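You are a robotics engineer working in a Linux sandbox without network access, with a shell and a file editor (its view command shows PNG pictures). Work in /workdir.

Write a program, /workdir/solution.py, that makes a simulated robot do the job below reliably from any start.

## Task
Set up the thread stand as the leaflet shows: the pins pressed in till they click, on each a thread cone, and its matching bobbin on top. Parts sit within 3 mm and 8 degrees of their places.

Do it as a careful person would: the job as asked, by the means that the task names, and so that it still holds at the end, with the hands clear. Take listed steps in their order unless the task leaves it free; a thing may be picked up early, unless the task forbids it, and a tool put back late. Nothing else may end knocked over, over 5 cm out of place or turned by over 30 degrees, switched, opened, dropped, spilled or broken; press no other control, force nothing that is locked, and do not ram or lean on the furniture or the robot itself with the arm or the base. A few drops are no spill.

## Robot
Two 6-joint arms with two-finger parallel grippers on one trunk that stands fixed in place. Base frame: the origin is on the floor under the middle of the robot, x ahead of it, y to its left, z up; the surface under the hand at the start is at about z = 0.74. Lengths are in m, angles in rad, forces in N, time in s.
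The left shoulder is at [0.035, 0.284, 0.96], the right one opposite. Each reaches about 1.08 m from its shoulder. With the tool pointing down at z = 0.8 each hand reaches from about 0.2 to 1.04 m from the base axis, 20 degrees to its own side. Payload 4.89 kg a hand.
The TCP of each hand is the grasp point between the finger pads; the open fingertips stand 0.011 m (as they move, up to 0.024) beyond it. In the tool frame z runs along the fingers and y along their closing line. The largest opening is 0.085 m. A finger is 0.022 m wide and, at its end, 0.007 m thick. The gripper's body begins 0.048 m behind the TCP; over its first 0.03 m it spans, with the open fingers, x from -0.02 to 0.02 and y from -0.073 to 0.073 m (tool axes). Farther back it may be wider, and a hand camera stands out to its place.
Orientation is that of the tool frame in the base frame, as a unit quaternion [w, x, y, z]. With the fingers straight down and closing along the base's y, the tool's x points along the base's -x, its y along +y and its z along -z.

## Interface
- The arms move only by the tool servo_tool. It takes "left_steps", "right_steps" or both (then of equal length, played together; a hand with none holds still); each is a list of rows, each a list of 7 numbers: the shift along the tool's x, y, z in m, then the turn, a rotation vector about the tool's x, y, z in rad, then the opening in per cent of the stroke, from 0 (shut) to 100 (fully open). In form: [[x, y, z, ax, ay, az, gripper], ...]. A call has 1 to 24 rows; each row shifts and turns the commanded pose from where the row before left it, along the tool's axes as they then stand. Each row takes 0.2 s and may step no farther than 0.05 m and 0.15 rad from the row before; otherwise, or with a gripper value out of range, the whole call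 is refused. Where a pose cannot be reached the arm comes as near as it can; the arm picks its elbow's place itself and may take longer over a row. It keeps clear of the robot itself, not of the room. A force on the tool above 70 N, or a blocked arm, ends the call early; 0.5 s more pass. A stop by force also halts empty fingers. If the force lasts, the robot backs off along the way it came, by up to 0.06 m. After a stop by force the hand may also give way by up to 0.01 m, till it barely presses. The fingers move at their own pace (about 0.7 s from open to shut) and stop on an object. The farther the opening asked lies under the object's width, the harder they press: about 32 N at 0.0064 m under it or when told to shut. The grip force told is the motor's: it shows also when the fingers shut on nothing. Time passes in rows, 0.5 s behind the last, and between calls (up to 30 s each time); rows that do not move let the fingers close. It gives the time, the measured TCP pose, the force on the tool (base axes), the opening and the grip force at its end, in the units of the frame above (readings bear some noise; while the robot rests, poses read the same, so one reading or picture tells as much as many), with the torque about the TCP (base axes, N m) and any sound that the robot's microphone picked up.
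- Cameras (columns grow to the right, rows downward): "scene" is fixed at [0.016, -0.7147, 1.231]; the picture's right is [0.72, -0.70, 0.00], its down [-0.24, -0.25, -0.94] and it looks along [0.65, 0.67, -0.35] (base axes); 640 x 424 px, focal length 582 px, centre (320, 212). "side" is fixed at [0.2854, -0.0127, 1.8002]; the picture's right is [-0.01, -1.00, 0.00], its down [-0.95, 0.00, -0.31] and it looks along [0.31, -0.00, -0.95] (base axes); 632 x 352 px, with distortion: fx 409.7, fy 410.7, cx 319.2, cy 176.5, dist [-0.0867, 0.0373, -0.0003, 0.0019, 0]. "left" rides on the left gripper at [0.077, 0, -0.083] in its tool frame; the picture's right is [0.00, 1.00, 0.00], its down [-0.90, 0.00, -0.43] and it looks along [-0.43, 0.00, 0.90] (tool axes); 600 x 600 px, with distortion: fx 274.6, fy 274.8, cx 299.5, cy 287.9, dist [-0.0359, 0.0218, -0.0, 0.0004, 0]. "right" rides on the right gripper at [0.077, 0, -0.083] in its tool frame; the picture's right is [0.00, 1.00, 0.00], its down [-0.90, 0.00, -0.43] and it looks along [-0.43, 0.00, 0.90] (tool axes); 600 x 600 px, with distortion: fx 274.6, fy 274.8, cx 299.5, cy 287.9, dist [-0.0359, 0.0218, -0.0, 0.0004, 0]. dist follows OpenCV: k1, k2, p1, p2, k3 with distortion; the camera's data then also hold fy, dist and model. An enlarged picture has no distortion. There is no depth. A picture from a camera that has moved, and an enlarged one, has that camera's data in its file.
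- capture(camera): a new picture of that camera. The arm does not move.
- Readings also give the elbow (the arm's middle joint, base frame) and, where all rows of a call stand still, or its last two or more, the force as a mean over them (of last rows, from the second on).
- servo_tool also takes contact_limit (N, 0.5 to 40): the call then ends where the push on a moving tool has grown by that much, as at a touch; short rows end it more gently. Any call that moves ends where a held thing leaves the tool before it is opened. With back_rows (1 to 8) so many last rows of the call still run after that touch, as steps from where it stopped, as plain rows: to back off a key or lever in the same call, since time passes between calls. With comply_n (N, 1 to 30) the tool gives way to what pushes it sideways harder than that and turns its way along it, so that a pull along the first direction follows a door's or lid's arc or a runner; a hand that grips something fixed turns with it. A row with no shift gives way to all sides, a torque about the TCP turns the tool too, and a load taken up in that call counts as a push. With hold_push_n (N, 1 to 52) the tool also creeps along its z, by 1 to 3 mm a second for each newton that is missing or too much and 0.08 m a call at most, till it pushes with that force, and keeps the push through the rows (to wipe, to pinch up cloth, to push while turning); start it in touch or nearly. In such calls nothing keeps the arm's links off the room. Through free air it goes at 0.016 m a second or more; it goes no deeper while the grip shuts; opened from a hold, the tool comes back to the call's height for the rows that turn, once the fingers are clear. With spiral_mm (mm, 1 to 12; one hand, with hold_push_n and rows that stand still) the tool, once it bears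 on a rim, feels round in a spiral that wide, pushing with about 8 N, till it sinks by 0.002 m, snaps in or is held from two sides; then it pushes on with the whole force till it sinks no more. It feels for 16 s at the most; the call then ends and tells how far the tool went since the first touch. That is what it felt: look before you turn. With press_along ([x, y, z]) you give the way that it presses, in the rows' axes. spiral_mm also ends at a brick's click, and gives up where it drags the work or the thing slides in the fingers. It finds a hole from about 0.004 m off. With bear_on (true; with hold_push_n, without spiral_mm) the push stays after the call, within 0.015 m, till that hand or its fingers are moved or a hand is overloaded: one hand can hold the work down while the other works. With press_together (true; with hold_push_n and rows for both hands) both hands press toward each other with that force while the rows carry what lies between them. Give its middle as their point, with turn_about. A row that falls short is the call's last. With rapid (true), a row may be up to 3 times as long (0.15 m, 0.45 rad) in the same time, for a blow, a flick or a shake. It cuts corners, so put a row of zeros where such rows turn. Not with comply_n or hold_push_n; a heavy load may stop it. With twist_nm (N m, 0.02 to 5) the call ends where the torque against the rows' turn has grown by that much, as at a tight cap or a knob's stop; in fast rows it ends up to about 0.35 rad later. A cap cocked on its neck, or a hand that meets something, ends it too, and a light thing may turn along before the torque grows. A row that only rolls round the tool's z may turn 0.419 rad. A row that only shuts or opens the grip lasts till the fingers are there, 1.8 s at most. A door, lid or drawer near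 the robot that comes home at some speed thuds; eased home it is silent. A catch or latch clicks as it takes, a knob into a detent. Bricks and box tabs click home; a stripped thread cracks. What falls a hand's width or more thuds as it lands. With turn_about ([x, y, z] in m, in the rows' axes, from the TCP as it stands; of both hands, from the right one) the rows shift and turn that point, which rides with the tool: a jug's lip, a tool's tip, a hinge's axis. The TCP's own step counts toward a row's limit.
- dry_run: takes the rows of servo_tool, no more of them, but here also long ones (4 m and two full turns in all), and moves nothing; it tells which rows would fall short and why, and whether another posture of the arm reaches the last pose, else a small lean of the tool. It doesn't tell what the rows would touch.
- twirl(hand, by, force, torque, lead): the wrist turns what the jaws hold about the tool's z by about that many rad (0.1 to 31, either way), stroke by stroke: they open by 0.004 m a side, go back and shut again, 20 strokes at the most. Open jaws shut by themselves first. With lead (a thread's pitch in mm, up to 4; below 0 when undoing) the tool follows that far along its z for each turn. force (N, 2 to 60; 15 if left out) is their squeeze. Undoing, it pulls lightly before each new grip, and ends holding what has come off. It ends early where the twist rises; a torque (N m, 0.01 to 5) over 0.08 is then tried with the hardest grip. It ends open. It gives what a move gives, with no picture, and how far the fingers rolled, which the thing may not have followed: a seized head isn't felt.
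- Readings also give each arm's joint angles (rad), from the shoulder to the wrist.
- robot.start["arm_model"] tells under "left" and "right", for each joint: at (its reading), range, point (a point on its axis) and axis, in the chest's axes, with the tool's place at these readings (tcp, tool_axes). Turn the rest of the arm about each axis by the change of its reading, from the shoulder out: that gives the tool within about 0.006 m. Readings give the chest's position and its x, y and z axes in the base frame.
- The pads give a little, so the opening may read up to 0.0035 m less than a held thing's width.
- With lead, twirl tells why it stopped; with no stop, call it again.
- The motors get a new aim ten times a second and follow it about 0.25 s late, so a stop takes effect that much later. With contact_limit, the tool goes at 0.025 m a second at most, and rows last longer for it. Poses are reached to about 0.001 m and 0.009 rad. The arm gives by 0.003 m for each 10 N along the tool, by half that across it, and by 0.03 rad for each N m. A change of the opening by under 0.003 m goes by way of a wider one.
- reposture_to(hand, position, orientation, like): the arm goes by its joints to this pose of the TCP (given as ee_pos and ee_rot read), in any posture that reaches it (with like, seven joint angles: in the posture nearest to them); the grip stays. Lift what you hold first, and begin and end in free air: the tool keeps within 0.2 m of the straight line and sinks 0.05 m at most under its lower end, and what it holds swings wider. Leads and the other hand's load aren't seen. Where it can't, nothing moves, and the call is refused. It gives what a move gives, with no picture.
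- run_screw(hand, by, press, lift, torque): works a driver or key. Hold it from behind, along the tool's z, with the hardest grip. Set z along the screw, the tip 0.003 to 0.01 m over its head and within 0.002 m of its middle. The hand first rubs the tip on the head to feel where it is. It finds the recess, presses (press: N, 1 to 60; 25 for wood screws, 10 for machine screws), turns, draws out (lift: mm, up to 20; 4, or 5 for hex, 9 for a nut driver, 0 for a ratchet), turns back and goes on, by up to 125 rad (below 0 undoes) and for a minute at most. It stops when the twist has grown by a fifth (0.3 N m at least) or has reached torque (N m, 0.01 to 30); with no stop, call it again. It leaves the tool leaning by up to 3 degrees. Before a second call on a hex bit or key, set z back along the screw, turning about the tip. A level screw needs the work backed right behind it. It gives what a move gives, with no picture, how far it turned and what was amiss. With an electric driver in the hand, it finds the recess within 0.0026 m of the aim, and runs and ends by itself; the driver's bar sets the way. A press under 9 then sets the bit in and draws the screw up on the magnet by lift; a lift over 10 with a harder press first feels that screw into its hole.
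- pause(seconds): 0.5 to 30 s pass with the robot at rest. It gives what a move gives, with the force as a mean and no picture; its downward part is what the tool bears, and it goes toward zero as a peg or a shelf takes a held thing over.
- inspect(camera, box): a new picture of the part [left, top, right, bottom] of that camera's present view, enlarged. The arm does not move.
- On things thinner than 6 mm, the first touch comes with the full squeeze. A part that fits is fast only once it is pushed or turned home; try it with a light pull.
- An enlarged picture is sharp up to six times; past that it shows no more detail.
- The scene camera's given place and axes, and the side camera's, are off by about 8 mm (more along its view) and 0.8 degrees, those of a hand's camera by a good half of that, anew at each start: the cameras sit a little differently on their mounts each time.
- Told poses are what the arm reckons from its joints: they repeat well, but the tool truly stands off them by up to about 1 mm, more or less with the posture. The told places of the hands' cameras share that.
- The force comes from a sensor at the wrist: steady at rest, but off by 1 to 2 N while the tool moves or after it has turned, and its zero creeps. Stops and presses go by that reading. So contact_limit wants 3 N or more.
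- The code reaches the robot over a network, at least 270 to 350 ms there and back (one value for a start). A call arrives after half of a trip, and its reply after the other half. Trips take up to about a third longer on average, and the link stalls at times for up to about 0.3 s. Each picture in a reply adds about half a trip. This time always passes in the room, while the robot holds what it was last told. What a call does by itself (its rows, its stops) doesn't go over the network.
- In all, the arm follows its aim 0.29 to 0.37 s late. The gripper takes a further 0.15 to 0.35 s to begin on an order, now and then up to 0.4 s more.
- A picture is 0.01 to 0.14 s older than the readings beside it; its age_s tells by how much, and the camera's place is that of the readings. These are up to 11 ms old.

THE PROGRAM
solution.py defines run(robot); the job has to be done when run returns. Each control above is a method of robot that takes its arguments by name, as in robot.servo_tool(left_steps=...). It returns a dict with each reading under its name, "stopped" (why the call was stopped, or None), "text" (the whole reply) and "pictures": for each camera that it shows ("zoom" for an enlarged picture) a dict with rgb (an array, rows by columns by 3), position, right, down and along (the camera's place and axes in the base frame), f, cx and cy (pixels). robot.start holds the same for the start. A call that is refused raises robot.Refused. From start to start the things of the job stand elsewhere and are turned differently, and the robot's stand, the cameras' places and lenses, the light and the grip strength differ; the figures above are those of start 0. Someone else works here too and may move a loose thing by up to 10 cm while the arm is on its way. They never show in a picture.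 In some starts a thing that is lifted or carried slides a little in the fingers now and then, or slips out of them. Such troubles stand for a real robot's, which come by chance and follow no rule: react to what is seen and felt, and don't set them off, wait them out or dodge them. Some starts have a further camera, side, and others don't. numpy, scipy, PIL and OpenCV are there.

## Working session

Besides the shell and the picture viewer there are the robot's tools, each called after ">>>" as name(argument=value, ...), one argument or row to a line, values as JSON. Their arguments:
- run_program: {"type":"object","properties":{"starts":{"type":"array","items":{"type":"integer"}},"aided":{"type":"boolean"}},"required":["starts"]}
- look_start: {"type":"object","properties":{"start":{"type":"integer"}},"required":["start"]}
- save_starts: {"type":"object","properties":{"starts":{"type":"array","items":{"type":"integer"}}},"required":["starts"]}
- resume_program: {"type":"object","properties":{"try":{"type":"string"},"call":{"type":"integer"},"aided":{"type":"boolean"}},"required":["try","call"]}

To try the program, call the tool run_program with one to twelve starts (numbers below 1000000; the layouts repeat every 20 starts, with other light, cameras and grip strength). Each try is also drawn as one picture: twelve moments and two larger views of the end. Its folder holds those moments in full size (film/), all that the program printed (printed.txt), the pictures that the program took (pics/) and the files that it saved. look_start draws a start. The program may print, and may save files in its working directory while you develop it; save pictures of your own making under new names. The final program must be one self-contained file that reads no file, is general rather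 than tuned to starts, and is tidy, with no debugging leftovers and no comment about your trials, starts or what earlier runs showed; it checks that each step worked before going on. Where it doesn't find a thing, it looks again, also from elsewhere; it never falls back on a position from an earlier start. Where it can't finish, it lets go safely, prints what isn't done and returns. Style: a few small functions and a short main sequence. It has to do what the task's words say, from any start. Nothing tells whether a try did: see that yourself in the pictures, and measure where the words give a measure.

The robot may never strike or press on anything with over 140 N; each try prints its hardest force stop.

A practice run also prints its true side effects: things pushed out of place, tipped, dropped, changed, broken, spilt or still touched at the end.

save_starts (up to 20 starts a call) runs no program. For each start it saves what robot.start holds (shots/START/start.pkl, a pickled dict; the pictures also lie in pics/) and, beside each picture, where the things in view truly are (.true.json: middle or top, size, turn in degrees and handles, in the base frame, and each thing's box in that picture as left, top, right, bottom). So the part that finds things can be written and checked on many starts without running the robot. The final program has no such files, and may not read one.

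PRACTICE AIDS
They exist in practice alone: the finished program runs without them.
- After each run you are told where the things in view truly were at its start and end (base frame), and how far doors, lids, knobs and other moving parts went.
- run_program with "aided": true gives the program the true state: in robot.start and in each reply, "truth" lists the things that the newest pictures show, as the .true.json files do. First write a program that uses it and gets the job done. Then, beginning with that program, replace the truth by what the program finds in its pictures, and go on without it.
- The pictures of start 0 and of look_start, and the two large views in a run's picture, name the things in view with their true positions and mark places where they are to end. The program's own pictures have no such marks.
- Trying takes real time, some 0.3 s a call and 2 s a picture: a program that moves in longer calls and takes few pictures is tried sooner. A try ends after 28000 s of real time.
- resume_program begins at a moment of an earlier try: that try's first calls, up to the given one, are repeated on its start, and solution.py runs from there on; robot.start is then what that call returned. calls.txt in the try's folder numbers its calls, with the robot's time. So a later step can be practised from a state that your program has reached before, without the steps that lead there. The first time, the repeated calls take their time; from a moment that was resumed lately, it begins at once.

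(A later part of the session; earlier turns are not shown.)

View /workdir/v/a.png

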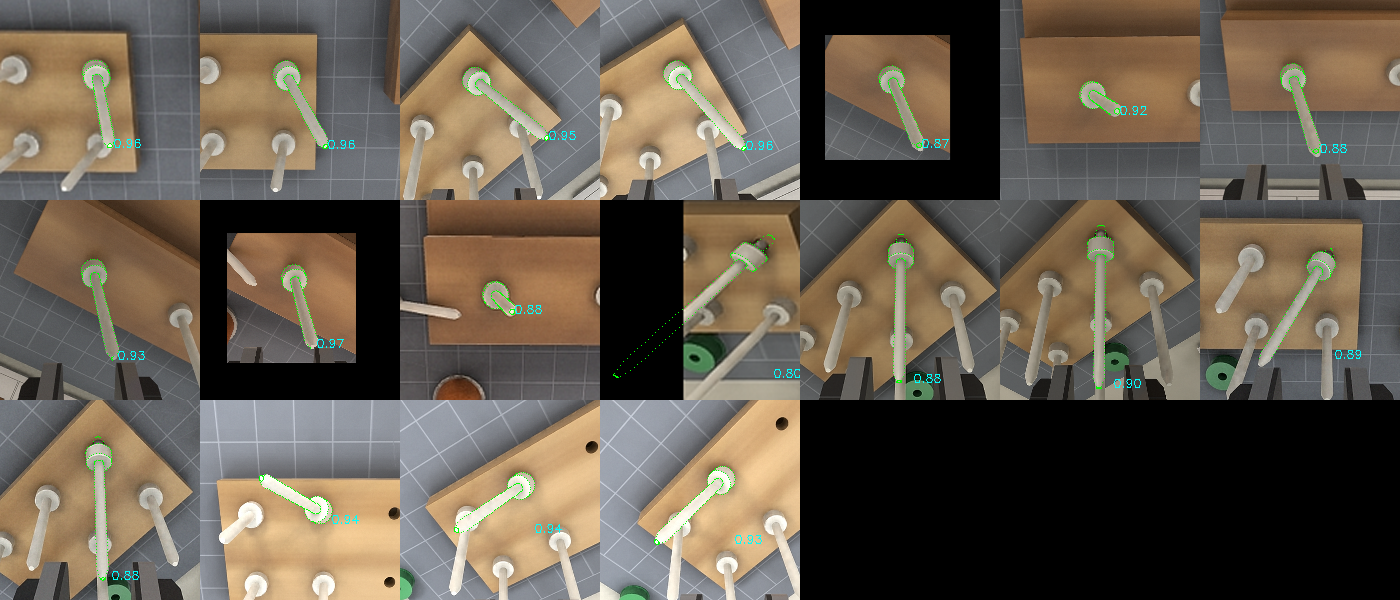

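```bash
cd /workdir && wc -l src/*.py && cat src/a_head.py src/b_vision.py
```

```text
  233 src/a_head.py
  228 src/b_vision.py
  183 src/c_hand.py
  103 src/d_bench.py
  282 src/e_task.py
  103 src/z_log.py
 1132 total
"""Set up the thread stand: press in six pins, put a cone on each, then its bobbin.

All things are found by fitting their outlines to pictures of the hand cameras.
Poses are 4 x 4 matrices in the base frame; a thing's origin is the middle of its foot.
"""
from dataclasses import dataclass, field, replace
from itertools import product

import cv2
import numpy as np
from numpy.linalg import inv, norm
from scipy.optimize import least_squares
from scipy.spatial.transform import Rotation

MM = 0.001
UP = np.array([0.0, 0.0, 1.0])
TABLE_Z = 0.74
MAT = 3 * MM
# The leaflet's order of work, and its colours from left to right: upper tier, then lower tier.
COLOURS = ("red", "orange", "yellow", "green", "blue", "purple")
STEPS = list(product(("pin", "cone", "bobbin"), COLOURS))
# Middle hue and half width in degrees, and least saturation.
HUES = {"red": (-8, 16, 0.25), "orange": (23, 10, 0.42), "yellow": (52, 15, 0.38), "green": (133, 37, 0.25),
        "blue": (219, 19, 0.35), "purple": (283, 36, 0.25), "wood": (31, 13, 0.32)}

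# Turned parts as (radius, height) from foot to top; boards as boxes and holes.
PROFILES = {
    "hole": MM * np.array([(3.5, -0.01), (3.5, 0)]),
    "pin": MM * np.array([(2.2, 0), (3.1, 1.2), (3.1, 12), (8, 12), (8, 20.6), (3, 21), (3, 93), (1.2, 99)]),
    "cone": MM * np.array([(3.5, 0), (21, 0), (21, 4.2), (18.5, 4.8), (16.5, 52), (7.5, 54), (7.5, 56), (3.5, 56)]),
    "bobbin": MM * np.array([(3.5, 0), (12.7, 0), (12.7, 0.9), (11.5, 0.9), (11.5, 10.2), (12.7, 11.5), (3.5, 11.5)]),
}
BOXES = {
    "stand": MM * np.array([[(-68, -118, 0), (0, 118, 22)], [(0, -118, 0), (68, 118, 44)]]),
    "block": MM * np.array([[(-45, -69, 0), (45, 69, 18)]]),
    "leaflet": MM * np.array([[(0, -230, 0), (600, 230, 330)]]),
}
HOLES = {
    "stand": MM * np.array([(x, y, z) for x, z in ((34, 44), (-34, 22)) for y in (74, 0, -74)]),
    "block": MM * np.array([(x, y, 18) for x in (-24, 24) for y in (48, 0, -48)]),
}
# How high over its hole each part's foot sits, and how far it slides along its support to get there.
SEAT = {"hole": 0, "pin": -12 * MM, "cone": 9 * MM, "bobbin": 65 * MM}
STROKE = {"pin": 12 * MM, "cone": 78 * MM, "bobbin": 22 * MM}
SUPPORT = {"pin": "hole", "cone": "pin", "bobbin": "cone"}
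TRAVEL_Z = TABLE_Z + 0.16


class Unfinished(Exception):
    """The job cannot go on."""


# ---------------------------------------------------------------- geometry

def pose(position=(0, 0, 0), turn=(0, 0, 0)):
    T = np.eye(4)
    T[:3, :3] = Rotation.from_rotvec(turn).as_matrix()
    T[:3, 3] = position
    return T


def apply(T, points):
    return np.asarray(points) @ T[:3, :3].T + T[:3, 3]


def turn_of(T):
    return Rotation.from_matrix(T[:3, :3]).as_rotvec()


def unit(v):
    return v / (norm(v, axis=-1, keepdims=True) + 1e-12)


def circle(radius, height, count=24):
    a = np.arange(count) * 2 * np.pi / count
    return np.c_[radius * np.cos(a), radius * np.sin(a), np.full(count, height)]


def corners(box):
    return np.array(list(product(*np.transpose(box))))


def raised(T, distance):
    return pose(distance * UP) @ T


def turned(T, turn, pivot):
    return pose(pivot, turn) @ pose(-pivot) @ T


def alike(a, b):
    return norm((a - b)[:3, 3]) < 0.01 and norm(turn_of(inv(a) @ b)) < 0.15


def tool_pose(position, yaw=0.0, pitch=0.0, roll=0.0):
    """Fingers down and camera toward the robot at zero angles; pitch raises the camera."""
    return pose(position, yaw * UP) @ pose(turn=(0, np.pi + pitch, 0)) @ pose(turn=(roll, 0, 0))


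LYING = pose(turn=(0, -np.pi / 2 - 0.07, 0))


@dataclass(eq=False)
class Thing:
    kind: str
    colour: str
    T: np.ndarray = field(default_factory=pose)
    score: float = 0.0

    @property
    def length(self):
        return PROFILES[self.kind][-1, 1] if self.kind in PROFILES else BOXES[self.kind][-1, 1, 2]

    @property
    def axis(self):
        return self.T[:3, 2]

    @property
    def points(self):
        return np.vstack(self.solids())

    @property
    def lying(self):
        return abs(self.axis[2]) < 0.9

    def at(self, share):
        """The point on the axis at this share of the length: 0 is the foot, 1 the top."""
        return self.T[:3, 3] + share * self.length * self.axis

    def moved(self, T):
        return replace(self, T=T @ self.T)

    def resting(self, T, spot):
        """The thing turned as T, with its middle over the spot and its lowest point at the spot's height."""
        thing = replace(self, T=T)
        return thing.moved(pose(spot - np.r_[thing.at(0.5)[:2], thing.points[:, 2].min()]))

    def carries(self, other):
        """Whether both are turned parts that stand on the same axis."""
        return self.kind in PROFILES and not self.lying and not other.lying and norm((self.at(0.5) - other.at(0.5))[:2]) < 0.01

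    def holes(self):
        return [Thing("hole", "dark", self.T @ pose(hole)) for hole in HOLES.get(self.kind, ())]

    def solids(self):
        """Convex pieces that make up the thing, each as its corner points."""
        if self.kind in BOXES:
            return [apply(self.T, corners(box)) for box in BOXES[self.kind]]
        profile = PROFILES[self.kind]
        return [apply(self.T, np.r_[circle(*a), circle(*b)]) for a, b in zip(profile, profile[1:]) if b[1] > a[1]]

    def distance(self, points):
        """About how far the nearest of the points stays from the thing; a shaft counts as too thick to pass between them."""
        local = apply(inv(self.T), points)
        if self.kind in BOXES:
            return min(np.maximum(low - local, local - high).max(1).min() for low, high in BOXES[self.kind])
        out, up = np.hypot(local[:, 0], local[:, 1]), local[:, 2]
        if out.min() > 0.1:
            return out.min() - 0.02
        return min(np.max([out - max(radius, 7 * MM), up - height, -up], 0).min() for radius, height in PROFILES[self.kind])

    def hides(self, points, eye):
        """For each point, whether the thing stands between it and the eye."""
        steps = np.arange(1, 120, 1.5)[:, None, None] * MM
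        ray = apply(inv(self.T), points + steps * unit(eye - points))
        if self.kind in BOXES:
            return np.any([((ray > low) & (ray < high)).all(-1) for low, high in BOXES[self.kind]], (0, 1))
        radius, height = PROFILES[self.kind].T
        return (np.hypot(ray[..., 0], ray[..., 1]) < np.interp(ray[..., 2], height, radius, 0, 0) - 0.05 * MM).any(0)

    def outline(self, eye):
        """Points along the edges that show from the eye, and the edges' directions there."""
        if self.kind in BOXES:
            lines = board_lines(self.kind)
        else:
            lines = turned_lines(PROFILES[self.kind], apply(inv(self.T), eye))
        points = apply(self.T, np.vstack([p for p, _ in lines]))
        ways = np.vstack([w for _, w in lines]) @ self.T[:3, :3].T
        shown = ~self.hides(points, eye)
        return points[shown], ways[shown]


def rim(radius, height, centre=(0, 0, 0)):
    points = circle(radius, height, int(16 + 2 * radius / MM))
    return points + centre, unit(np.cross(UP, points))


def line(a, b, spacing):
    count = int(norm(b - a) / spacing)
    return a + np.outer((np.arange(count) + 0.5) / max(count, 1), b - a), np.tile(unit(b - a), (count, 1))


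def board_lines(kind):
    lines = [rim(3.5 * MM, 0, hole) for hole in HOLES[kind] if kind == "stand"]
    for box in BOXES[kind]:
        top = corners(box)[[1, 3, 7, 5, 1]]
        lines += [line(a, b, 4 * MM) for a, b in zip(top, top[1:])]
    return lines


def turned_lines(profile, eye):
    """The sharp rims of a turned part, and the lines where its flanks turn away from the eye."""
    ways = unit(np.diff(profile, axis=0))
    sharp = np.r_[True, (ways[1:] * ways[:-1]).sum(1) < 0.6, True]
    lines = [rim(*corner) for corner in profile[sharp]]
    for (r0, h0), (r1, h1) in zip(profile, profile[1:]):
        radius = r0 + (r1 - r0) * (eye[2] - h0) / (h1 - h0 + 1e-9)
        if abs(radius) < norm(eye[:2]):
            for side in (-1, 1):
                a = np.arctan2(eye[1], eye[0]) + side * np.arccos(radius / norm(eye[:2]))
                out = np.array([np.cos(a), np.sin(a), 0])
                lines.append(line(r0 * out + h0 * UP, r1 * out + h1 * UP, 2 * MM))
    return lines


def fingertip(gap):
    """How far the fingertips stand beyond the TCP at this opening."""
    return np.interp(gap / MM, (0, 25, 42, 60, 85), (24, 23.4, 21.7, 18.6, 11)) * MM


def gripper_boxes(gap):
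    """Fingers, body and wrist as boxes in the tool frame."""
    g, tip = gap / 2 / MM, fingertip(gap) / MM
    side = np.array([[(-11, g, tip - 41), (11, g + 7, tip)], [(-8, g + 7, tip - 41), (8, g + 13, tip - 6)],
                     [(-15, g, tip - 60), (15, g + 38, tip - 42)], [(-20, 0.7 * g, -90), (20, g / 4 + 63, -44)]])
    body = [[(-20, -30, -90), (20, 30, -56)], [(-38, -38, -190), (38, 38, -104)], [(-58, -17, -124), (-30, 17, -84)]]
    return MM * np.r_[side, np.sort(side * (1, -1, 1), 1), body]


def gripper_points(gap):
    """Points all through the gripper and its camera, in the tool frame."""
    boxes = np.r_[gripper_boxes(gap), MM * np.array([[(60, -17, -124), (103, 17, -76)]])]
    return np.vstack([list(product(*[np.linspace(a, b, 2 + int((b - a) / (8 * MM))) for a, b in box.T])) for box in boxes])


# ---------------------------------------------------------------- seeing

@dataclass(eq=False)
class View:
    """A picture with its camera's pose T (x right, y down, z along) and lens."""
    rgb: np.ndarray
    T: np.ndarray
    f: float
    centre: np.ndarray
    tool: np.ndarray
    gap: float
    held: Thing = None
    enough: float = 0.75  # the share of an outline that has to show for a full score
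    taken: np.ndarray = None  # the pixels that belong to known things

    @property
    def eye(self):
        return self.T[:3, 3]

    def project(self, points):
        local = (np.asarray(points) - self.eye) @ self.T[:3, :3]
        return local[..., :2] / np.maximum(local[..., 2:], MM) * self.f + self.centre

    def rays(self, pixels):
        return np.c_[(pixels - self.centre) / self.f, np.ones(len(pixels))] @ self.T[:3, :3].T

    def pixel_size(self, point):
        return max((point - self.eye) @ self.T[:3, 2], 0.03) / self.f

    def shows(self, points):
        """For each point, whether it is in the picture and not behind the gripper or its load."""
        pixels = self.project(points)
        framed = ((pixels > 2) & (pixels < np.array(self.rgb.shape[1::-1]) - 3)).all(1)
        eye = apply(inv(self.tool), self.eye)
        boxes = gripper_boxes(self.gap) + np.array([[-MM], [MM]])
        cross = (boxes[:, :, None] - eye) / (apply(inv(self.tool), points) - eye + 1e-9)
        enter, leave = cross.min(1).max(-1), cross.max(1).min(-1)
        clear = ~((enter < leave) & (enter < 1) & (leave > 0)).any(0)
        return framed & clear & (~self.held.hides(points, self.eye) if self.held else True)

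    def edges(self, thing):
        """The thing's outline in this picture: points, pixels, normals, and which of them show."""
        points, ways = thing.outline(self.eye)
        pixels = self.project(points)
        normals = unit(self.project(points + ways * 0.1 * MM) - pixels)[:, ::-1] * (1, -1)
        return points, pixels, normals, self.shows(points)

    def mask(self, things):
        inside = np.zeros(self.rgb.shape[:2], np.uint8)
        for thing in things:
            for solid in thing.solids():
                fill(inside, self.project(solid), 1)
        return inside


def sample(image, pixels):
    pixels = pixels.astype(np.float32)
    return cv2.remap(image, pixels[..., 0], pixels[..., 1], cv2.INTER_LINEAR, borderMode=cv2.BORDER_REPLICATE)


def fill(image, pixels, value):
    cv2.fillConvexPoly(image, cv2.convexHull(np.round(pixels).astype(np.int32)), float(value))


def likeness(rgb, colour):
    """How much each pixel has this colour, from 0 to 1."""
    hue, saturation, value = np.moveaxis(cv2.cvtColor(rgb, cv2.COLOR_RGB2HSV), -1, 0)
    if colour == "dark":
        return np.interp(value, (0.25, 0.45), (1, 0))
    if colour == "white":
        return np.interp(saturation, (0.25, 0.4), (1, 0)) * np.interp(value, (0.25, 0.7), (0, 1))
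    middle, width, vivid = HUES[colour]
    return (np.interp(abs((hue - middle + 180) % 360 - 180), (width, width + 4), (1, 0))
            * np.interp(saturation, (vivid - 0.1, vivid + 0.05), (0, 1)) * np.interp(value, (0.06, 0.14), (0, 1)))


def edge_directions(rgb):
    """Cosine and sine of twice each edge's direction; they fade out where there is no edge."""
    smooth = cv2.GaussianBlur(rgb, (0, 0), 0.8)
    gx, gy = cv2.Sobel(smooth, -1, 1, 0, scale=1 / 8), cv2.Sobel(smooth, -1, 0, 1, scale=1 / 8)
    xx, xy, yy = (gx * gx).sum(2), (gx * gy).sum(2), (gy * gy).sum(2)
    strength = xx + yy + 0.015 ** 2
    return (xx - yy) / strength, 2 * xy / strength


def scan(view, guess, radius, normal=UP):
    """Slide the guess across the normal, by up to `radius`, to where its outline and colour suit the picture best."""
    points, ways = guess.outline(view.eye)
    shown = view.shows(points)
    if shown.sum() < 20:
        return replace(guess, score=0.0)
    plane = pose(guess.at(0.5), np.cross(UP, normal))
    eye = apply(inv(plane), view.eye)
    cell = 1.5 * MM if guess.kind in BOXES else max(view.pixel_size(guess.at(0.5)), 0.5 * MM)

    def flat(p):
        rays = apply(inv(plane), p) - eye
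        return (eye + rays * eye[2] / np.maximum(-rays[:, 2:], 0.02))[:, :2] / cell

    spots, solids = flat(points[shown]), [flat(solid) for solid in guess.solids()]
    low = np.floor(np.vstack([spots, *solids]).min(0)) - 5
    size = (np.vstack([spots, *solids]).max(0) - low).astype(int) + 7
    inside = np.zeros(size[::-1], np.float32)
    for solid in solids:
        fill(inside, solid - low, 1)
    around = cv2.dilate(inside, np.ones((9, 9))) - inside
    template = np.zeros((*inside.shape, 3), np.float32)
    template[..., 2] = 0.5 * inside / inside.sum() - 0.3 * around / around.sum()
    dx, dy = unit(flat((points + ways * 0.1 * MM)[shown]) - spots).T
    column, row = np.round(spots - low).astype(int).T
    np.add.at(template, (row, column), np.c_[dy * dy - dx * dx, -2 * dx * dy, 0 * dx] / max(len(dx), view.enough * len(shown)))

    reach = int(radius / cell)
    x, y = np.meshgrid(*[(low[i] + np.arange(-reach, size[i] + reach)) * cell for i in (0, 1)])
    pixels = view.project(apply(plane, np.dstack([x, y, 0 * x])))
    rgb = sample(view.rgb, pixels)
    features = np.dstack([*edge_directions(rgb), likeness(rgb, guess.colour)]).astype(np.float32)
    scores = cv2.matchTemplate(features, template, cv2.TM_CCORR)
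    if view.taken is not None:
        scores -= sample(view.taken, pixels[-int(low[1]):, -int(low[0]):][:len(scores), :len(scores)])
    _, score, _, best = cv2.minMaxLoc(scores)
    return replace(guess, T=pose(plane[:3, :2] @ (np.array(best) - reach) * cell) @ guess.T, score=score)


def nearest_edges(light, pixels, normals, reach):
    """Along each normal, the distance in pixels to the likeliest edge, and how clear that is (0 to 1)."""
    steps = np.arange(-np.ceil(2 * reach) - 2, np.ceil(2 * reach) + 3) / 2
    spots = pixels[:, None] + steps[:, None] * normals[:, None]
    along = (normals[:, ::-1] * (1, -1))[:, None]
    colours = np.mean([sample(light, spots + k * along) for k in (-1.5, 0, 1.5)], 0)
    slope = norm(np.gradient(colours, axis=1) / np.sqrt(colours.mean(1, keepdims=True) + 0.005), axis=2)
    before, here, after = slope[:, :-2], slope[:, 1:-1], slope[:, 2:]
    clear = (here >= before) * (here > after) * here ** 2 / (here ** 2 + 0.012 ** 2)
    best = np.arange(len(pixels)), (clear * here ** 0.5 * np.exp(-(steps[1:-1] / reach) ** 2)).argmax(1)
    exact = steps[1:-1] + 0.25 * (after - before) / np.maximum(2 * here - before - after, 1e-6)
    return np.clip(exact[best], -2 * reach, 2 * reach), clear[best]


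def refine(view, thing, guess, sideways, height, lean):
    """Fit the outline to the picture's edges; the score is the share of it that found its edge."""
    light = cv2.GaussianBlur(view.rgb ** 2.2, (0, 0), 0.8)
    stiffness = (3 / np.array([sideways, sideways, height, lean, lean, 1 if guess.kind in BOXES else lean])) ** 2
    total = np.r_[thing.at(0.5) - guess.at(0.5), turn_of(thing.T @ inv(guess.T))]
    for span in (0.8, 0.8, 0.6, 0.5, 0.4, 0.3, 0.3, 0.3):
        points, pixels, normals, shown = view.edges(thing)
        if shown.sum() < 20:
            return replace(guess, score=0.0)
        points, pixels, normals, middle = points[shown], pixels[shown], normals[shown], thing.at(0.5)
        reach = span * max(MM / view.pixel_size(middle), 2.5) + 1
        offset, clear = nearest_edges(light, pixels, normals, reach)
        motions = [np.broadcast_to(e, points.shape) for e in np.eye(3)] + [np.cross(e, points - middle) for e in np.eye(3)]
        slopes = np.array([((view.project(points + 1e-5 * m) - pixels) * normals).sum(1) / 1e-5 for m in motions])
        step = np.zeros(6)
        for _ in range(4):
            weight = 10 * clear / len(clear) / ((0.4 * reach) ** 2 + (offset - step @ slopes) ** 2)
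            step = np.linalg.solve(slopes * weight @ slopes.T + np.diag(stiffness), slopes * weight @ offset - stiffness * total)
        total += step
        thing = replace(thing, T=pose(step[:3]) @ turned(thing.T, step[3:], middle))
    return replace(thing, score=np.sum(clear * np.exp(-(1.2 * offset / reach) ** 4)) / max(shown.sum(), view.enough * len(shown)))


def has_colour(view, thing):
    inside = view.mask([thing]) > 0
    return inside.any() and likeness(view.rgb[inside][None], thing.colour).mean() > 0.3


def locate(view, guess, sideways, height, lean):
    """The thing near the guess, which may be off by that much sideways, in height and in lean."""
    middle = guess.at(0.5)
    hinge, normal = unit(np.cross(guess.axis, view.eye - middle)), UP
    if guess is view.held:
        view, hinge, normal = replace(view, held=None, enough=0.3), view.tool[:3, 1], -view.tool[:3, 2]
    starts = [raised(turned(guess.T, angle * hinge, middle), up)
              for angle in spread(lean, max(lean / 12, 2 * MM / max(guess.length, 20 * MM)))
              for up in spread(height, max(height / 12, 2 * MM))]
    rough = ranked(scan(view, replace(guess, T=T), sideways, normal) for T in starts)
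    return ranked(refine(view, thing, guess, sideways, height, lean) for thing in [guess, *rough[:3]])[0]


def spread(limit, step):
    return np.arange(-int(limit / step), int(limit / step) + 1) * step


def ranked(things):
    return sorted(things, key=lambda thing: -thing.score)


def patches(view, colour, level):
    """Places, about 5 cm apart, where the picture shows this colour on a level plane."""
    mask = cv2.erode((likeness(view.rgb, colour) > 0.5).astype(np.uint8), np.ones((3, 3)))
    rays = view.rays(np.argwhere(mask)[:, ::-1])
    spots = view.eye + rays * (level - view.eye[2]) / np.minimum(rays[:, 2:], -0.1)
    _, cell, count = np.unique(np.round(spots[:, :2] / 0.05) @ (1, 1000), return_inverse=True, return_counts=True)
    return [spots[cell == i].mean(0) for i in np.flatnonzero(count > 20)]


def search(view, kind, colour, known=()):
    """A thing of this kind standing on the table beside the known things, or None."""
    def in_the_open(point):
        return not any(other.hides(point[None], view.eye)[0] for other in known)

    thing = Thing(kind, colour)
    spots = filter(in_the_open, patches(view, colour, TABLE_Z + 0.7 * thing.length))
    rough = ranked(scan(view, thing.moved(pose((x, y, TABLE_Z + MAT), yaw * UP)), 0.035)
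                   for x, y, _ in spots for yaw in spread(0.45 if kind in BOXES else 0, 0.1))
    likely = [guess for guess in rough[:3] if guess.score > (0.6 if kind in BOXES else 0.95)]
    fits = ranked(refine(view, guess, guess, 0.02, 0.02 if kind in BOXES else 4 * MM, 0.02) for guess in likely)
    return next((fit for fit in fits if fit.score > 0.55 and has_colour(view, fit) and in_the_open(fit.at(1))), None)


def search_hole(view, hole):
    """The best fit of a pin that has fallen into the hole and may lean in it."""
    def merit(pin):  # a pin seen end-on would fit any collar, so length in the picture counts too
        return pin.score + 0.5 * norm(np.cross(pin.axis, unit(view.eye - pin.at(0))))

    leans = [hole.T @ pose(turn=(x, y, 0)) @ pose(-6 * MM * UP) for x, y in product(spread(0.5, 0.04), repeat=2)]
    rough = sorted((scan(view, Thing("pin", "white", T), 4 * MM) for T in leans), key=merit)
    return ranked(refine(view, guess, guess, 5 * MM, 5 * MM, 0.1) for guess in rough[-5:])[0]


def search_fallen(view, part, spot, radius, known):
    """Guesses, the best first, at how a part lies or stands near the spot, on the table or on one of the boards."""
    view = replace(view, taken=cv2.dilate(view.mask(known), np.ones((5, 5))))
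    turns = [pose(turn=yaw * UP) @ LYING for yaw in spread(np.pi, min(7 * MM / part.length, 0.2))]
    spots = [np.r_[spot[:2], TABLE_Z + MAT + level] for level in (0, 20 * MM, 44 * MM)]
    return ranked(ranked(scan(view, part.resting(T, spot), radius) for spot in spots)[0] for T in [pose(), *turns])
```

```bash
cd /workdir && cat src/c_hand.py src/d_bench.py
```

```text
# ---------------------------------------------------------------- the arms

OPEN = 0.085
TOUCH = 4
CAMERA = pose((0.077, 0, -0.083), (0, -np.arcsin(0.43), 0)) @ pose(turn=np.pi / 2 * UP)


class Hand:
    """One arm: the pose it was last sent to, what it holds, and its camera."""

    def __init__(self, robot, name):
        self.robot, self.name, self.side = robot, name, 1 if name == "left" else -1
        self.base = np.add(robot.start["chest position"], robot.start["arm_model"][name]["point"][0])
        self.lens = robot.start["pictures"][name]
        self.mount_error, self.height_error, self.reading_error = np.eye(4), 0.0, np.zeros(3)
        self.other, self.parked, self.clicks = None, False, 0
        self.load, self.source, self.width = None, None, 0.0
        self.read(robot.start)
        self.T, self.opening = self.measured(), min(self.gap, OPEN)

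    def read(self, reply):
        self.reply, self.gap = reply, reply[self.name + "_finger_gap"]
        self.clicks += any(sound in reply.get("text", "") for sound in ("snap", "click"))

    def measured(self):
        turn = Rotation.from_quat(np.roll(self.reply[self.name + "_ee_rot"], -1)).as_rotvec()
        return pose(self.reply[self.name + "_ee_pos"] - self.reading_error, turn)

    @property
    def held(self):
        return self.load.moved(self.T) if self.load else None

    def wrist(self, T):
        """For a tool pose: the arm's heading, the wrist's three joints, and whether the arm gets there."""
        last = apply(T, (0, 0, -0.242))
        x, y, _ = last - self.base
        heading = np.arctan2(y, x) + self.side * np.arcsin(0.134 / max(np.hypot(x, y), 0.134))
        across = np.array([-np.sin(heading), np.cos(heading), 0])
        link = np.cross(T[:3, 2], across)
        middle = last - 0.1 * unit(link)
        first = middle + 0.134 * self.side * across
        reached = 0.25 < norm(first - self.base) < 0.805 and norm(link) > 0.45 and unit(link) @ T[:3, 0] < 0.985
        return heading, np.array([first, middle, last]), reached

    def reaches(self, T):
        return self.wrist(T)[2]

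    def drawn_in(self, T):
        """The pose, moved toward the shoulder till the arm reaches it."""
        inward = unit((self.base - T[:3, 3]) * (1, 1, 0))
        return next(filter(self.reaches, (pose(d * inward) @ T for d in np.arange(0, 0.4, 0.01))), T)

    def coordinates(self, T):
        """Position, yaw, pitch and roll, the yaw counted the way that the wrist can turn."""
        yaw, pitch, roll = Rotation.from_matrix(T[:3, :3] * (-1, 1, -1)).as_euler("ZYX")
        heading = self.wrist(T)[0]
        return np.r_[T[:3, 3], heading + (yaw - heading + np.pi) % (2 * np.pi) - np.pi, pitch, -roll]

    def path(self, start, goal):
        a, b = self.coordinates(start), self.coordinates(goal)
        count = 1 + int(max(norm((b - a)[:3]) / 0.04, norm((b - a)[3:]) / 0.11))
        return [tool_pose(c[:3], *c[3:]) for c in np.linspace(a, b, count + 1)[1:]]

    def move(self, *goals, opening=None, **options):
        """Go through the poses in straight lines; False if something stopped the arm or it fell short."""
        self.opening = self.opening if opening is None else opening
        poses = [self.T]
        for goal in goals:
            poses += self.path(poses[-1], goal)
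        steps = [inv(a) @ b for a, b in zip(poses, poses[1:])]
        rows = [np.r_[step[:3, 3], turn_of(step), min(100, 100 * self.opening / OPEN)].tolist() for step in steps]
        for i in range(0, len(rows), 24):
            self.read(self.robot.servo_tool(**{self.name + "_steps": rows[i:i + 24]}, **options))
            self.T = poses[min(i + 24, len(rows))]
            if self.reply["stopped"] or "hold_push_n" in options or not alike(self.T, self.measured()):
                self.T = self.measured()
                return False
        return True

    def set_jaws(self, opening):
        self.move(self.T, opening=opening)

    def aloft(self, T, load, level=TRAVEL_Z):
        """The pose raised till the gripper and the load are above the level."""
        points = np.vstack([corners(box) for box in gripper_boxes(0)] + (load.solids() if load else []))
        return raised(T, max(0, level - apply(T, points)[:, 2].min()))

    def travel(self, goal, opening=None):
        """Go up, across and down to the goal, unless it is very near, with the other arm out of the way."""
        self.other.park()
        self.parked = False
        if alike(self.T, goal):
            return self.move(goal, goal, opening=opening)
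        up, over = self.aloft(self.T, self.load), self.aloft(goal, self.load)
        across = [self.drawn_in(self.aloft(T, self.load)) for T in self.path(up, over)]
        return self.move(up, up, *across, over, goal, goal, opening=opening)

    def rise(self, *onward):
        up = self.aloft(self.T, self.load)
        return self.move(up, up, *onward)

    def park(self):
        if not self.parked:
            self.parked = self.rise(tool_pose((0.42, 0.52 * self.side, TABLE_Z + 0.3)))

    def look(self, points, margin=15 * MM):
        """An enlarged picture around those of the points that are in sight."""
        whole = View(self.lens["rgb"], self.T @ CAMERA @ self.mount_error, self.lens["f"],
                     np.array([self.lens["cx"], self.lens["cy"]]), self.T, self.gap)
        size, shown = min(whole.rgb.shape[:2]), whole.shows(points)
        pixels = np.clip(whole.project(points), 0, size)[shown | ~shown.any()]
        half = np.clip(np.ptp(pixels, axis=0).max() / 2 + margin / whole.pixel_size(np.mean(points, 0)), size / 12, size / 2)
        middle = np.clip((pixels.min(0) + pixels.max(0)) / 2, half, size - half)
        box = np.r_[middle - half, middle + half].astype(int).tolist()
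        picture = self.robot.inspect(camera=self.name, box=box)["pictures"]["zoom"]
        axes = np.transpose([picture[key] for key in ("right", "down", "along")])
        camera = raised(pose(picture["position"], turn_of(axes)), -self.height_error)
        self.T = camera @ inv(CAMERA)
        self.reading_error += (self.measured() - self.T)[:3, 3] / 4
        return View(picture["rgb"].astype(np.float32) / 255, camera @ self.mount_error, picture["f"],
                    np.array([picture["cx"], picture["cy"]]) - 0.5, self.T, self.gap, self.held)

    def look_over(self, target, distance=0.28, margin=0.29, yaw=0.0, pitch=0.0):
        """Go to where the camera has a free sight of the target, and take a picture of all within the margin."""
        self.travel(self.drawn_in(tool_pose(target, yaw, pitch) @ pose((-0.04, 0, -distance))))
        return self.look([target], margin)


def handiest(hands, spot):
    return min(hands, key=lambda hand: norm(hand.base - spot) + 0.1 * hand.parked)


def calibrate(hand, stand):
    """Find how the camera really sits on the hand, from the stand's holes seen from all round."""
    sights = []
    for aside, yaw, pitch in ((0.11, 0, 0), (0, 1.5, 0.45), (0, 0.8, -0.4), (-0.08, 0, 0), (0, -0.8, -0.4), (0, -1.5, 0.45)):
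        view = hand.look_over(stand.at(1) + (0, hand.side * aside, 0), 0.13, 0.14, hand.side * yaw, pitch)
        for i, hole in enumerate(stand.holes()):
            seen = locate(view, hole, 0.025, 0.01 * MM, 1e-4)
            if seen.score > 0.7:
                sights.append((view, i, view.project(seen.at(0))))

    def misses(x):
        holes = apply(stand.T @ pose(x[6:9], x[9:]), HOLES["stand"])
        error = pose(x[:3], x[3:6])
        angles = [(replace(view, T=view.T @ error).project(holes[i]) - pixel) / view.f for view, i, pixel in sights]
        return np.r_[np.ravel(angles) / 5e-4, x / 0.01]

    fit = least_squares(misses, np.zeros(12), loss="soft_l1", x_scale=MM)
    if len(sights) < 22 or np.percentile(abs(fit.fun), 85) > 6:
        return None
    T = stand.T @ pose(fit.x[6:9], fit.x[9:])
    hand.mount_error = hand.mount_error @ pose(fit.x[:3], fit.x[3:6])
    hand.height_error += T[2, 3] - TABLE_Z - MAT
    return on_mat(replace(stand, T=T))


def on_mat(board):
    return replace(board, T=pose((*board.at(0)[:2], TABLE_Z + MAT), turn_of(board.T) * UP))


def find_stand(hand):
    for x, y in ((0.66, 0), (0.62, -0.18), (0.62, 0.18), (0.45, 0)):
        stand = search(hand.look_over(np.array([x, y, TABLE_Z])), "stand", "wood")
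        if stand:
            return on_mat(stand)
    return None


def get_bearings(hands):
    """Find the stand and calibrate both cameras on it."""
    stand = None
    for hand in hands:
        for _ in range(3):
            stand = stand or find_stand(hand)
            stand = stand and calibrate(hand, stand)
            if stand:
                break
        else:
            raise Unfinished(f"the {hand.name} camera could not make out the thread stand")
    return stand


# ---------------------------------------------------------------- the table

class Bench:
    """What is known about the things on the table, and which parts are still to be mounted."""

    def __init__(self, stand, todo):
        self.stand, self.todo, self.loose, self.failed_grips = stand, todo, [], []
        self.leaflet = Thing("leaflet", "white", stand.T @ pose((0.194, 0, 0), (0, 0.45, 0)))

    def seat(self, kind, colour):
        """A part as it is to sit at the place of this colour."""
        hole = self.stand.holes()[COLOURS.index(colour)]
        return Thing(kind, {"hole": "dark", "pin": "white"}.get(kind, colour), raised(hole.T, SEAT[kind]))

    def things(self):
        return [self.stand, self.leaflet, *self.loose, *(self.seat(*step) for step in STEPS if step not in self.todo)]

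    def room(self, points, part):
        """How far the points stay from all things but this part."""
        return min(thing.distance(points) for thing in self.things() if thing is not part)

    def way_out(self, part):
        """Shifts, 3 mm apart, that lead the part toward the robot through the middle of the gaps."""
        waist = part.points * (1, 1, 0) + (part.points[:, 2].min() + 12 * MM) * UP
        track = [np.zeros(3)]
        for _ in range(12):
            shifts = track[-1] + circle(3 * MM, 0, 16)
            track.append(max(shifts, key=lambda shift: self.room(waist + shift, part) - shift[0] / 2))
        return track

    def shows(self, part, eye):
        """Whether the mounted parts leave most of this one in sight."""
        points = part.outline(eye)[0]
        hidden = [self.seat(*step).hides(points, eye) for step in STEPS if step not in self.todo]
        return np.any(hidden, 0).mean() < 0.25

    def like(self, thing):
        return [other for other in self.loose if (other.kind, other.colour) == (thing.kind, thing.colour)]

    def lacks(self, part):
        """Whether fewer such parts are known than are still to be mounted."""
        return len(self.like(part)) < sum(kind == part.kind and part.colour in (colour, "white") for kind, colour in self.todo)

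    def clear_spots(self, part):
        """The part as it could rest on the mat, the roomiest ways first."""
        turns = [pose(turn=yaw * UP) @ LYING for yaw in (-2.3, -1.7, 1.7, 2.3)] if part.lying or part.kind == "pin" else [pose()]
        spots = [part.resting(T, self.stand.at(0) + (x, y, 0)) for T in turns for x in (-0.15, -0.05) for y in spread(0.3, 0.04)]
        room = {spot: self.room(spot.points, part) for spot in spots}
        return sorted((spot for spot in spots if room[spot] > 0.02), key=room.get, reverse=True)

    def forget(self, thing):
        for other in self.like(thing):
            if thing.kind != "pin" or norm(other.at(0.5) - thing.at(0.5)) < 0.02:
                self.loose.remove(other)

    def note(self, thing):
        self.forget(thing)
        self.loose.append(thing)

    def take_in(self, view):
        """Note where the picture shows the parts that are still needed, standing on the table or in their block."""
        wanted = sorted({("block", "wood") if kind == "pin" else (kind, colour) for kind, colour in self.todo})
        for thing in filter(None, (search(view, *names, (self.stand, self.leaflet)) for names in wanted)):
            self.note(on_mat(thing) if thing.kind == "block" else thing)
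            for hole in on_mat(thing).holes():
                pin = locate(view, Thing("pin", "white", raised(hole.T, SEAT["pin"])), 5 * MM, MM, 0.04)
                if pin.score > 0.6 and has_colour(view, pin):
                    self.note(pin)


def hunt(bench, hand, view, part, spot):
    """Look closely at what in this picture is most like the fallen part, and note it if it is."""
    known = [thing for thing in bench.things() if thing.kind not in HOLES]
    likeliest = search_fallen(view, part, spot, 0.15, known)[0]
    if likeliest.score > 0.6 and has_colour(view, likeliest):
        view = hand.look_over(likeliest.at(0.5), 0.18, 0.08)
        guesses = search_fallen(view, part, likeliest.at(0.5), 0.03, known)
        part = ranked(locate(view, guess, 15 * MM, 30 * MM, 0.8) for guess in guesses[:3])[0]
        if part.kind == "bobbin" and part.axis[2] > 0.95:  # a disc's slight lean does not show from above
            part = replace(part, T=pose(part.at(1) - part.length * UP))
        if part.score > 0.65 and has_colour(view, part):
            bench.note(part)


def survey(bench, hands, wanted, near=None):
    """Look over the table, then again from another side, till the wanted parts are found.

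    Given the place near which a part went missing, begin there and reckon that it may have fallen.
    """
    spots = [bench.stand.at(0) + (x, y, 0) for y in (0.11, 0.33, -0.33, -0.11) for x in (-0.13, 0.08)]
    if near is not None:
        spots = sorted([np.r_[near[:2], TABLE_Z], *spots], key=lambda spot: norm((spot - near)[:2]))
    for yaw, spot in product((0, 1.5), spots):
        if not any(map(bench.lacks, wanted)):
            return
        hand = handiest(hands, spot)
        view = hand.look_over(spot, yaw=-hand.side * yaw)
        if near is not None:
            hunt(bench, hand, view, wanted[0], spot)
        if any(map(bench.lacks, wanted)):
            bench.take_in(view)
```

```bash
cd /workdir && cat src/e_task.py
```

```text
# ---------------------------------------------------------------- choosing a grip

# Across each part and along it: the width between the pads, the height on the part at which it is
# pinched, and how far the fingertips reach past that point.
ACROSS = {"pin": (6, 83, 16), "cone": (33, 42, 11), "bobbin": (25, 6.5, 4)}
ALONG = {"pin": (8.6, 16.3, -3.6), "cone": (56, 28, 8), "bobbin": (11.5, 5.7, 4)}


def grips(part):
    """Ways to take the part, the plainest first: (tool pose in the part's frame, width between the pads)."""
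    def grip(width, height, depth, pitch=0.0, roll=0.0, aside=0):
        return tool_pose(height * MM * UP, 0, pitch, roll) @ pose((aside * MM, 0, depth * MM - fingertip(width * MM))), width * MM

    width, height, depth = ACROSS[part.kind]
    ways = [grip(width, height, depth, pitch) for pitch in (0, -0.25, 0.25, -0.5, 0.5)]
    if not part.lying:
        return ways
    heights = (50, 36, 64, 80) if part.kind == "pin" else (ALONG[part.kind][1], height)
    return ([grip(width, at, min(depth, 0.8 * width), pitch) for pitch in (-1.6, 1.6, -1.1, 1.1, -0.5) for at in heights] + ways
            + [grip(*ALONG[part.kind], roll=side * np.pi / 2, aside=aside) for aside in (0, 7, -7) for side in (1, -1)])


def opening_for(part, width):
    return width + (8 if part.lying else 14) * MM


def best_pose(bench, hand, part, load, width):
    """(Cost, tool pose) for the roomiest way to hold the part as `load` where it is."""
    gripper = gripper_points(opening_for(part, width))
    others = [thing for thing in bench.things() if thing is not part and not thing.carries(part)]
    floor = part.points[:, 2].min() + 1.5 * MM
    options = [(np.inf, None)]
    for spin in np.arange(24) * np.pi / 12:
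        T = part.T @ pose(turn=spin * UP) @ inv(load.T)
        yaw, pitch, roll = hand.coordinates(T)[3:]
        if abs(pitch) > (1.2 if part.lying else 0.8) or abs(roll) > 0.5:
            continue
        T = raised(T, max(0, floor - apply(T, gripper[gripper[:, 2] > 0])[:, 2].min()))
        points, (heading, wrist, reached) = apply(T, gripper), hand.wrist(T)
        if reached and hand.reaches(raised(hand.aloft(T, load), 0.02)) and min(points[:, 2].min(), wrist[:, 2].min() - 0.08) > TABLE_Z:
            room = min(min(thing.distance(points), thing.distance(wrist) - 0.07) for thing in others)
            twist = abs(yaw - heading) + abs(yaw - hand.coordinates(hand.T)[3])
            slant = abs(pitch) + 8 * part.lying * max(0, abs(roll) - 0.1)
            failures = sum(alike(T, failed) for failed in bench.failed_grips)
            if room > -MM:
                options.append((10 * MM / np.clip(room, MM, 15 * MM) + 0.1 * twist + 1.5 * slant + 10 * failures, T))
    return min(options, key=lambda option: option[0])


def best_grip(bench, hands, part, seat, limit=np.inf):
    """(Hand, tool pose, width) for a grip that suits where the part is and its seat, if one is given; or None."""
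    least, best = limit, None
    for rank, (grip, width) in enumerate(grips(part)):
        load = replace(part, T=inv(grip))
        for hand in hands:
            cost, T = best_pose(bench, hand, part, load, width)
            if seat and cost < least:
                cost += best_pose(bench, hand, seat, load, width)[0]
            cost += 0.05 * rank + 0.2 * hand.parked
            if cost < least:
                least, best = cost, (hand, T, width)
        if least < (3 if seat else 1.5):
            break
    return best


def choose(bench, hands, seat):
    """The next part to take, with the seat if it can go straight there; else it is only to be moved clear."""
    parts = sorted(bench.like(seat), key=lambda part: norm(part.at(0.5) - seat.at(0.5)))
    if not parts:
        raise Unfinished(f"no {seat.colour} {seat.kind} was found")
    return next((way for way in product(parts, (seat, None)) if best_grip(bench, hands, *way)), (parts[0], None))


# ---------------------------------------------------------------- picking and placing

def holds(hand):
    """Whether the fingers still have the part between them."""
    if hand.reply["stopped"]:
        hand.set_jaws(0)
    return abs(hand.gap / hand.width - 1) < 0.6


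def release(hand):
    hand.set_jaws(opening_for(hand.held, hand.width))
    hand.load = None
    hand.rise()


def set_down(hand, T=None):
    """Put the held part down at this tool pose, or else where it was taken from."""
    T = hand.source.T @ inv(hand.load.T) if T is None else T
    if holds(hand) and hand.travel(raised(T, 0.035)):
        hand.move(raised(T, -0.04), contact_limit=TOUCH)
    release(hand)


def set_clear(bench, hands, hand, seat):
    """Put the held part down in the open, so that it can be taken from there to the seat."""
    for limit, spot in product((7, np.inf), bench.clear_spots(hand.source)):
        T = best_pose(bench, hand, spot, hand.load, hand.width)[1]
        if T is not None and best_grip(bench, hands, spot, seat, limit):
            set_down(hand, T)
            return bench.note(spot)


def drag_clear(bench, hands, part):
    """Set the shut fingers on a part that they cannot get round, and draw it toward the open."""
    track = bench.way_out(part)
    top, side = np.r_[part.at(0.5)[:2], part.points[:, 2].max()], np.cross(UP, unit(track[-1] - track[5]))
    poses = [pose(top + aside * side, lean * side) @ tool_pose(fingertip(0) * UP, yaw)
             for aside in sorted(spread(10 * MM, 3 * MM), key=abs) for lean in (0, 0.3) for yaw in spread(1.6, np.pi / 2)]
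    swept = [bench.room(np.vstack([apply(T, gripper_points(0)) + shift for shift in track[::3]]), part) for T in poses]
    for i, hand in product(np.argsort(-np.minimum(swept, 4 * MM), kind="stable"), hands):
        if swept[i] > 0 and hand.reaches(hand.aloft(poses[i], None)):
            bench.forget(part)
            hand.travel(hand.aloft(poses[i], None), 0)
            hand.move(raised(poses[i], -0.012), contact_limit=TOUCH)
            hand.move(*(pose(shift) @ hand.T for shift in track), hold_push_n=TOUCH)
            return hand.rise()
    raise Unfinished(f"the {part.colour} {part.kind} lies where the fingers cannot get at it")


def pick(bench, hands, part, seat):
    """Take the part, looking at it from high up and from close by; gives the hand that has it."""
    hand, T, width = best_grip(bench, hands, part, seat)
    grip = inv(part.T) @ T
    hand.travel(hand.aloft(T, None), opening_for(part, width))
    for margin in (0.08, 0.03):
        view = hand.look([part.at(share) for share in np.linspace(0, 1, 9)], margin)
        if margin > 0.05:
            bench.take_in(view)
        bench.forget(part)
        if bench.shows(part, view.eye):
            part = locate(view, part, 12 * MM, 6 * MM, 0.25 if part.lying else min(8 * MM / part.length, 0.25))
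            if part.score < 0.55 or not has_colour(view, part):
                return None
            bench.note(part)
        _, T, width = best_grip(bench, [hand], part, seat) or (hand, part.T @ grip, width)
        if not hand.travel(hand.aloft(T, None, part.points[:, 2].max() + 0.015), opening_for(part, width)):
            return bench.failed_grips.append(T)
    if not hand.move(T, raised(T, -5 * MM * part.lying), contact_limit=TOUCH):
        hand.move(raised(hand.T, fingertip(width) - fingertip(hand.gap)))
    hand.load, hand.source, hand.width = part.moved(inv(hand.T)), part, width
    if hand.T[2, 3] - T[2, 3] < 4.5 * MM:
        hand.set_jaws(0)
        if holds(hand):
            bench.forget(part)
            return hand
    bench.failed_grips.append(T)
    return release(hand)


def see_load(view):
    """The held part, which may have slid down in the fingers, or tipped, or both."""
    slid = locate(view, view.held, 3 * MM, 25 * MM, 0.02)
    tipped = locate(view, view.held, 12 * MM, MM if slid.score > 0.75 else 25 * MM, 0.3)
    return ranked([slid, tipped])[0]


def aim(bench, hand, kind, colour):
    """From one picture of the held part and its support: the tool pose that seats the part, or None."""
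    support = bench.seat(SUPPORT[kind], colour)
    view = hand.look(np.r_[support.points, hand.held.points])
    held = see_load(view)
    if held.score < 0.65:
        return None
    hand.load = held.moved(inv(hand.T))
    if norm(held.at(0) - view.held.at(0)) > 8 * MM:
        return None
    seen = locate(replace(view, held=held), support, 15 * MM, 0.1 * MM, 0.002)
    if seen.score < 0.5:
        bench.stand = find_stand(hand) or bench.stand
        return None
    bench.stand = bench.stand.moved(pose((seen.at(1) - support.at(1)) * (1, 1, 0)))
    upright = turned(hand.T, np.cross(held.axis, UP), held.at(0))
    return pose(bench.seat(kind, colour).at(0) - held.at(0)) @ upright


def insert(hand, goal):
    """Lower the held part onto its support, and push a pin till it clicks; False if it does not go home."""
    kind, hand.clicks = hand.load.kind, 0
    entry = raised(goal, STROKE[kind] + 5 * MM)
    if hand.move(entry, entry):
        hand.move(raised(goal, -4 * MM), contact_limit=TOUCH)
    if not holds(hand) or hand.T[2, 3] - goal[2, 3] > 9 * MM:
        return False
    for beyond in (7.5 * MM, 12 * MM):
        if kind == "pin" and not hand.clicks:
            hand.move(raised(goal, -beyond), raised(goal, -beyond), contact_limit=30)
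            hand.move(hand.measured(), hand.measured())
    return kind != "pin" or hand.clicks > 0


def see_seat(hand, seat):
    """The part that a picture shows on or near the seat, or None."""
    view = hand.look(seat.points)
    part = locate(view, seat, 12 * MM, 12 * MM, 0.04)
    return part if part.score > 0.55 and has_colour(view, part) else None


def sits(bench, hand, seat):
    """Whether a part is on its seat; one that is only near it is noted as loose."""
    part = see_seat(hand, seat)
    if part and norm(part.at(0) - seat.at(0)) > 3 * MM:
        bench.note(part)
        return False
    return part is not None


def place(bench, hand, kind, colour):
    """Bring the held part to its seat and let go; True if it was heard or seen to sit there."""
    for nudge in (0, 0, 0, 1.5, -1.5, 3, -3):
        goal = best_pose(bench, hand, bench.seat(kind, colour), hand.load, hand.width)[1]
        if goal is None:
            break
        arrived = hand.travel(raised(goal @ pose((0 if kind == "pin" else -0.015, 0, 0)), STROKE[kind] + 0.03))
        goal = aim(bench, hand, kind, colour) if arrived and holds(hand) else None
        home = goal is not None and insert(hand, goal @ pose((nudge * MM, 0, 0)))
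        if home or not holds(hand):
            release(hand)
            return home and kind == "pin" or sits(bench, hand, bench.seat(kind, colour))
    return False


def stays_home(bench, hands, colour):
    """Whether a finished stack is still right down; if its pin has come up, press it home again by the bobbin."""
    seat = bench.seat("bobbin", colour)
    hand = handiest(hands, seat.at(1))
    hand.travel(hand.aloft(tool_pose(seat.at(1)), None), 12 * MM)
    for _ in range(3):
        bobbin = see_seat(hand, seat)
        if not bobbin or bobbin.at(0)[2] - seat.at(0)[2] < 1.3 * MM:
            return bobbin is not None
        touch = tool_pose(bobbin.at(1) + fingertip(hand.gap) * UP)
        hand.move(raised(touch, 0.02), raised(touch, 0.02))
        hand.move(raised(touch, -9 * MM), raised(touch, -9 * MM), contact_limit=30)
        hand.rise()
    return False


# ---------------------------------------------------------------- the job

def mount(bench, hands, kind, colour):
    """Get one part onto its seat, finding it again if it is moved or falls."""
    for _ in range(15):
        seat = bench.seat(kind, colour)
        survey(bench, hands, [seat], near=min(hands, key=lambda hand: hand.parked).T[:3, 3])
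        part, goal = choose(bench, hands, seat)
        if not best_grip(bench, hands, part, goal):
            drag_clear(bench, hands, part)
            continue
        hand = pick(bench, hands, part, goal)
        if hand and goal and place(bench, hand, kind, colour):
            return
        if hand and not goal:
            set_clear(bench, hands, hand, seat)
        if hand and hand.load:
            set_down(hand)
    raise Unfinished(f"the {kind} for the {colour} place could not be mounted")


def run(robot):
    hands = right, left = Hand(robot, "right"), Hand(robot, "left")
    right.other, left.other = left, right
    todo = list(STEPS)
    try:
        bench = Bench(get_bearings(hands), todo)
        survey(bench, hands, [bench.seat(*step) for step in STEPS])
        for step in STEPS:
            mount(bench, hands, *step)
            todo.remove(step)
        todo += [("stack", colour) for colour in COLOURS if not stays_home(bench, hands, colour)]
    except (Unfinished, robot.Refused) as reason:
        print(f"Stopped: {reason}.")
    for hand in hands:
        if hand.load:
            set_down(hand)
        hand.park()
    print("Not done: " + ", ".join(f"{colour} {kind}" for kind, colour in todo) if todo else "The thread stand is set up.")
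```

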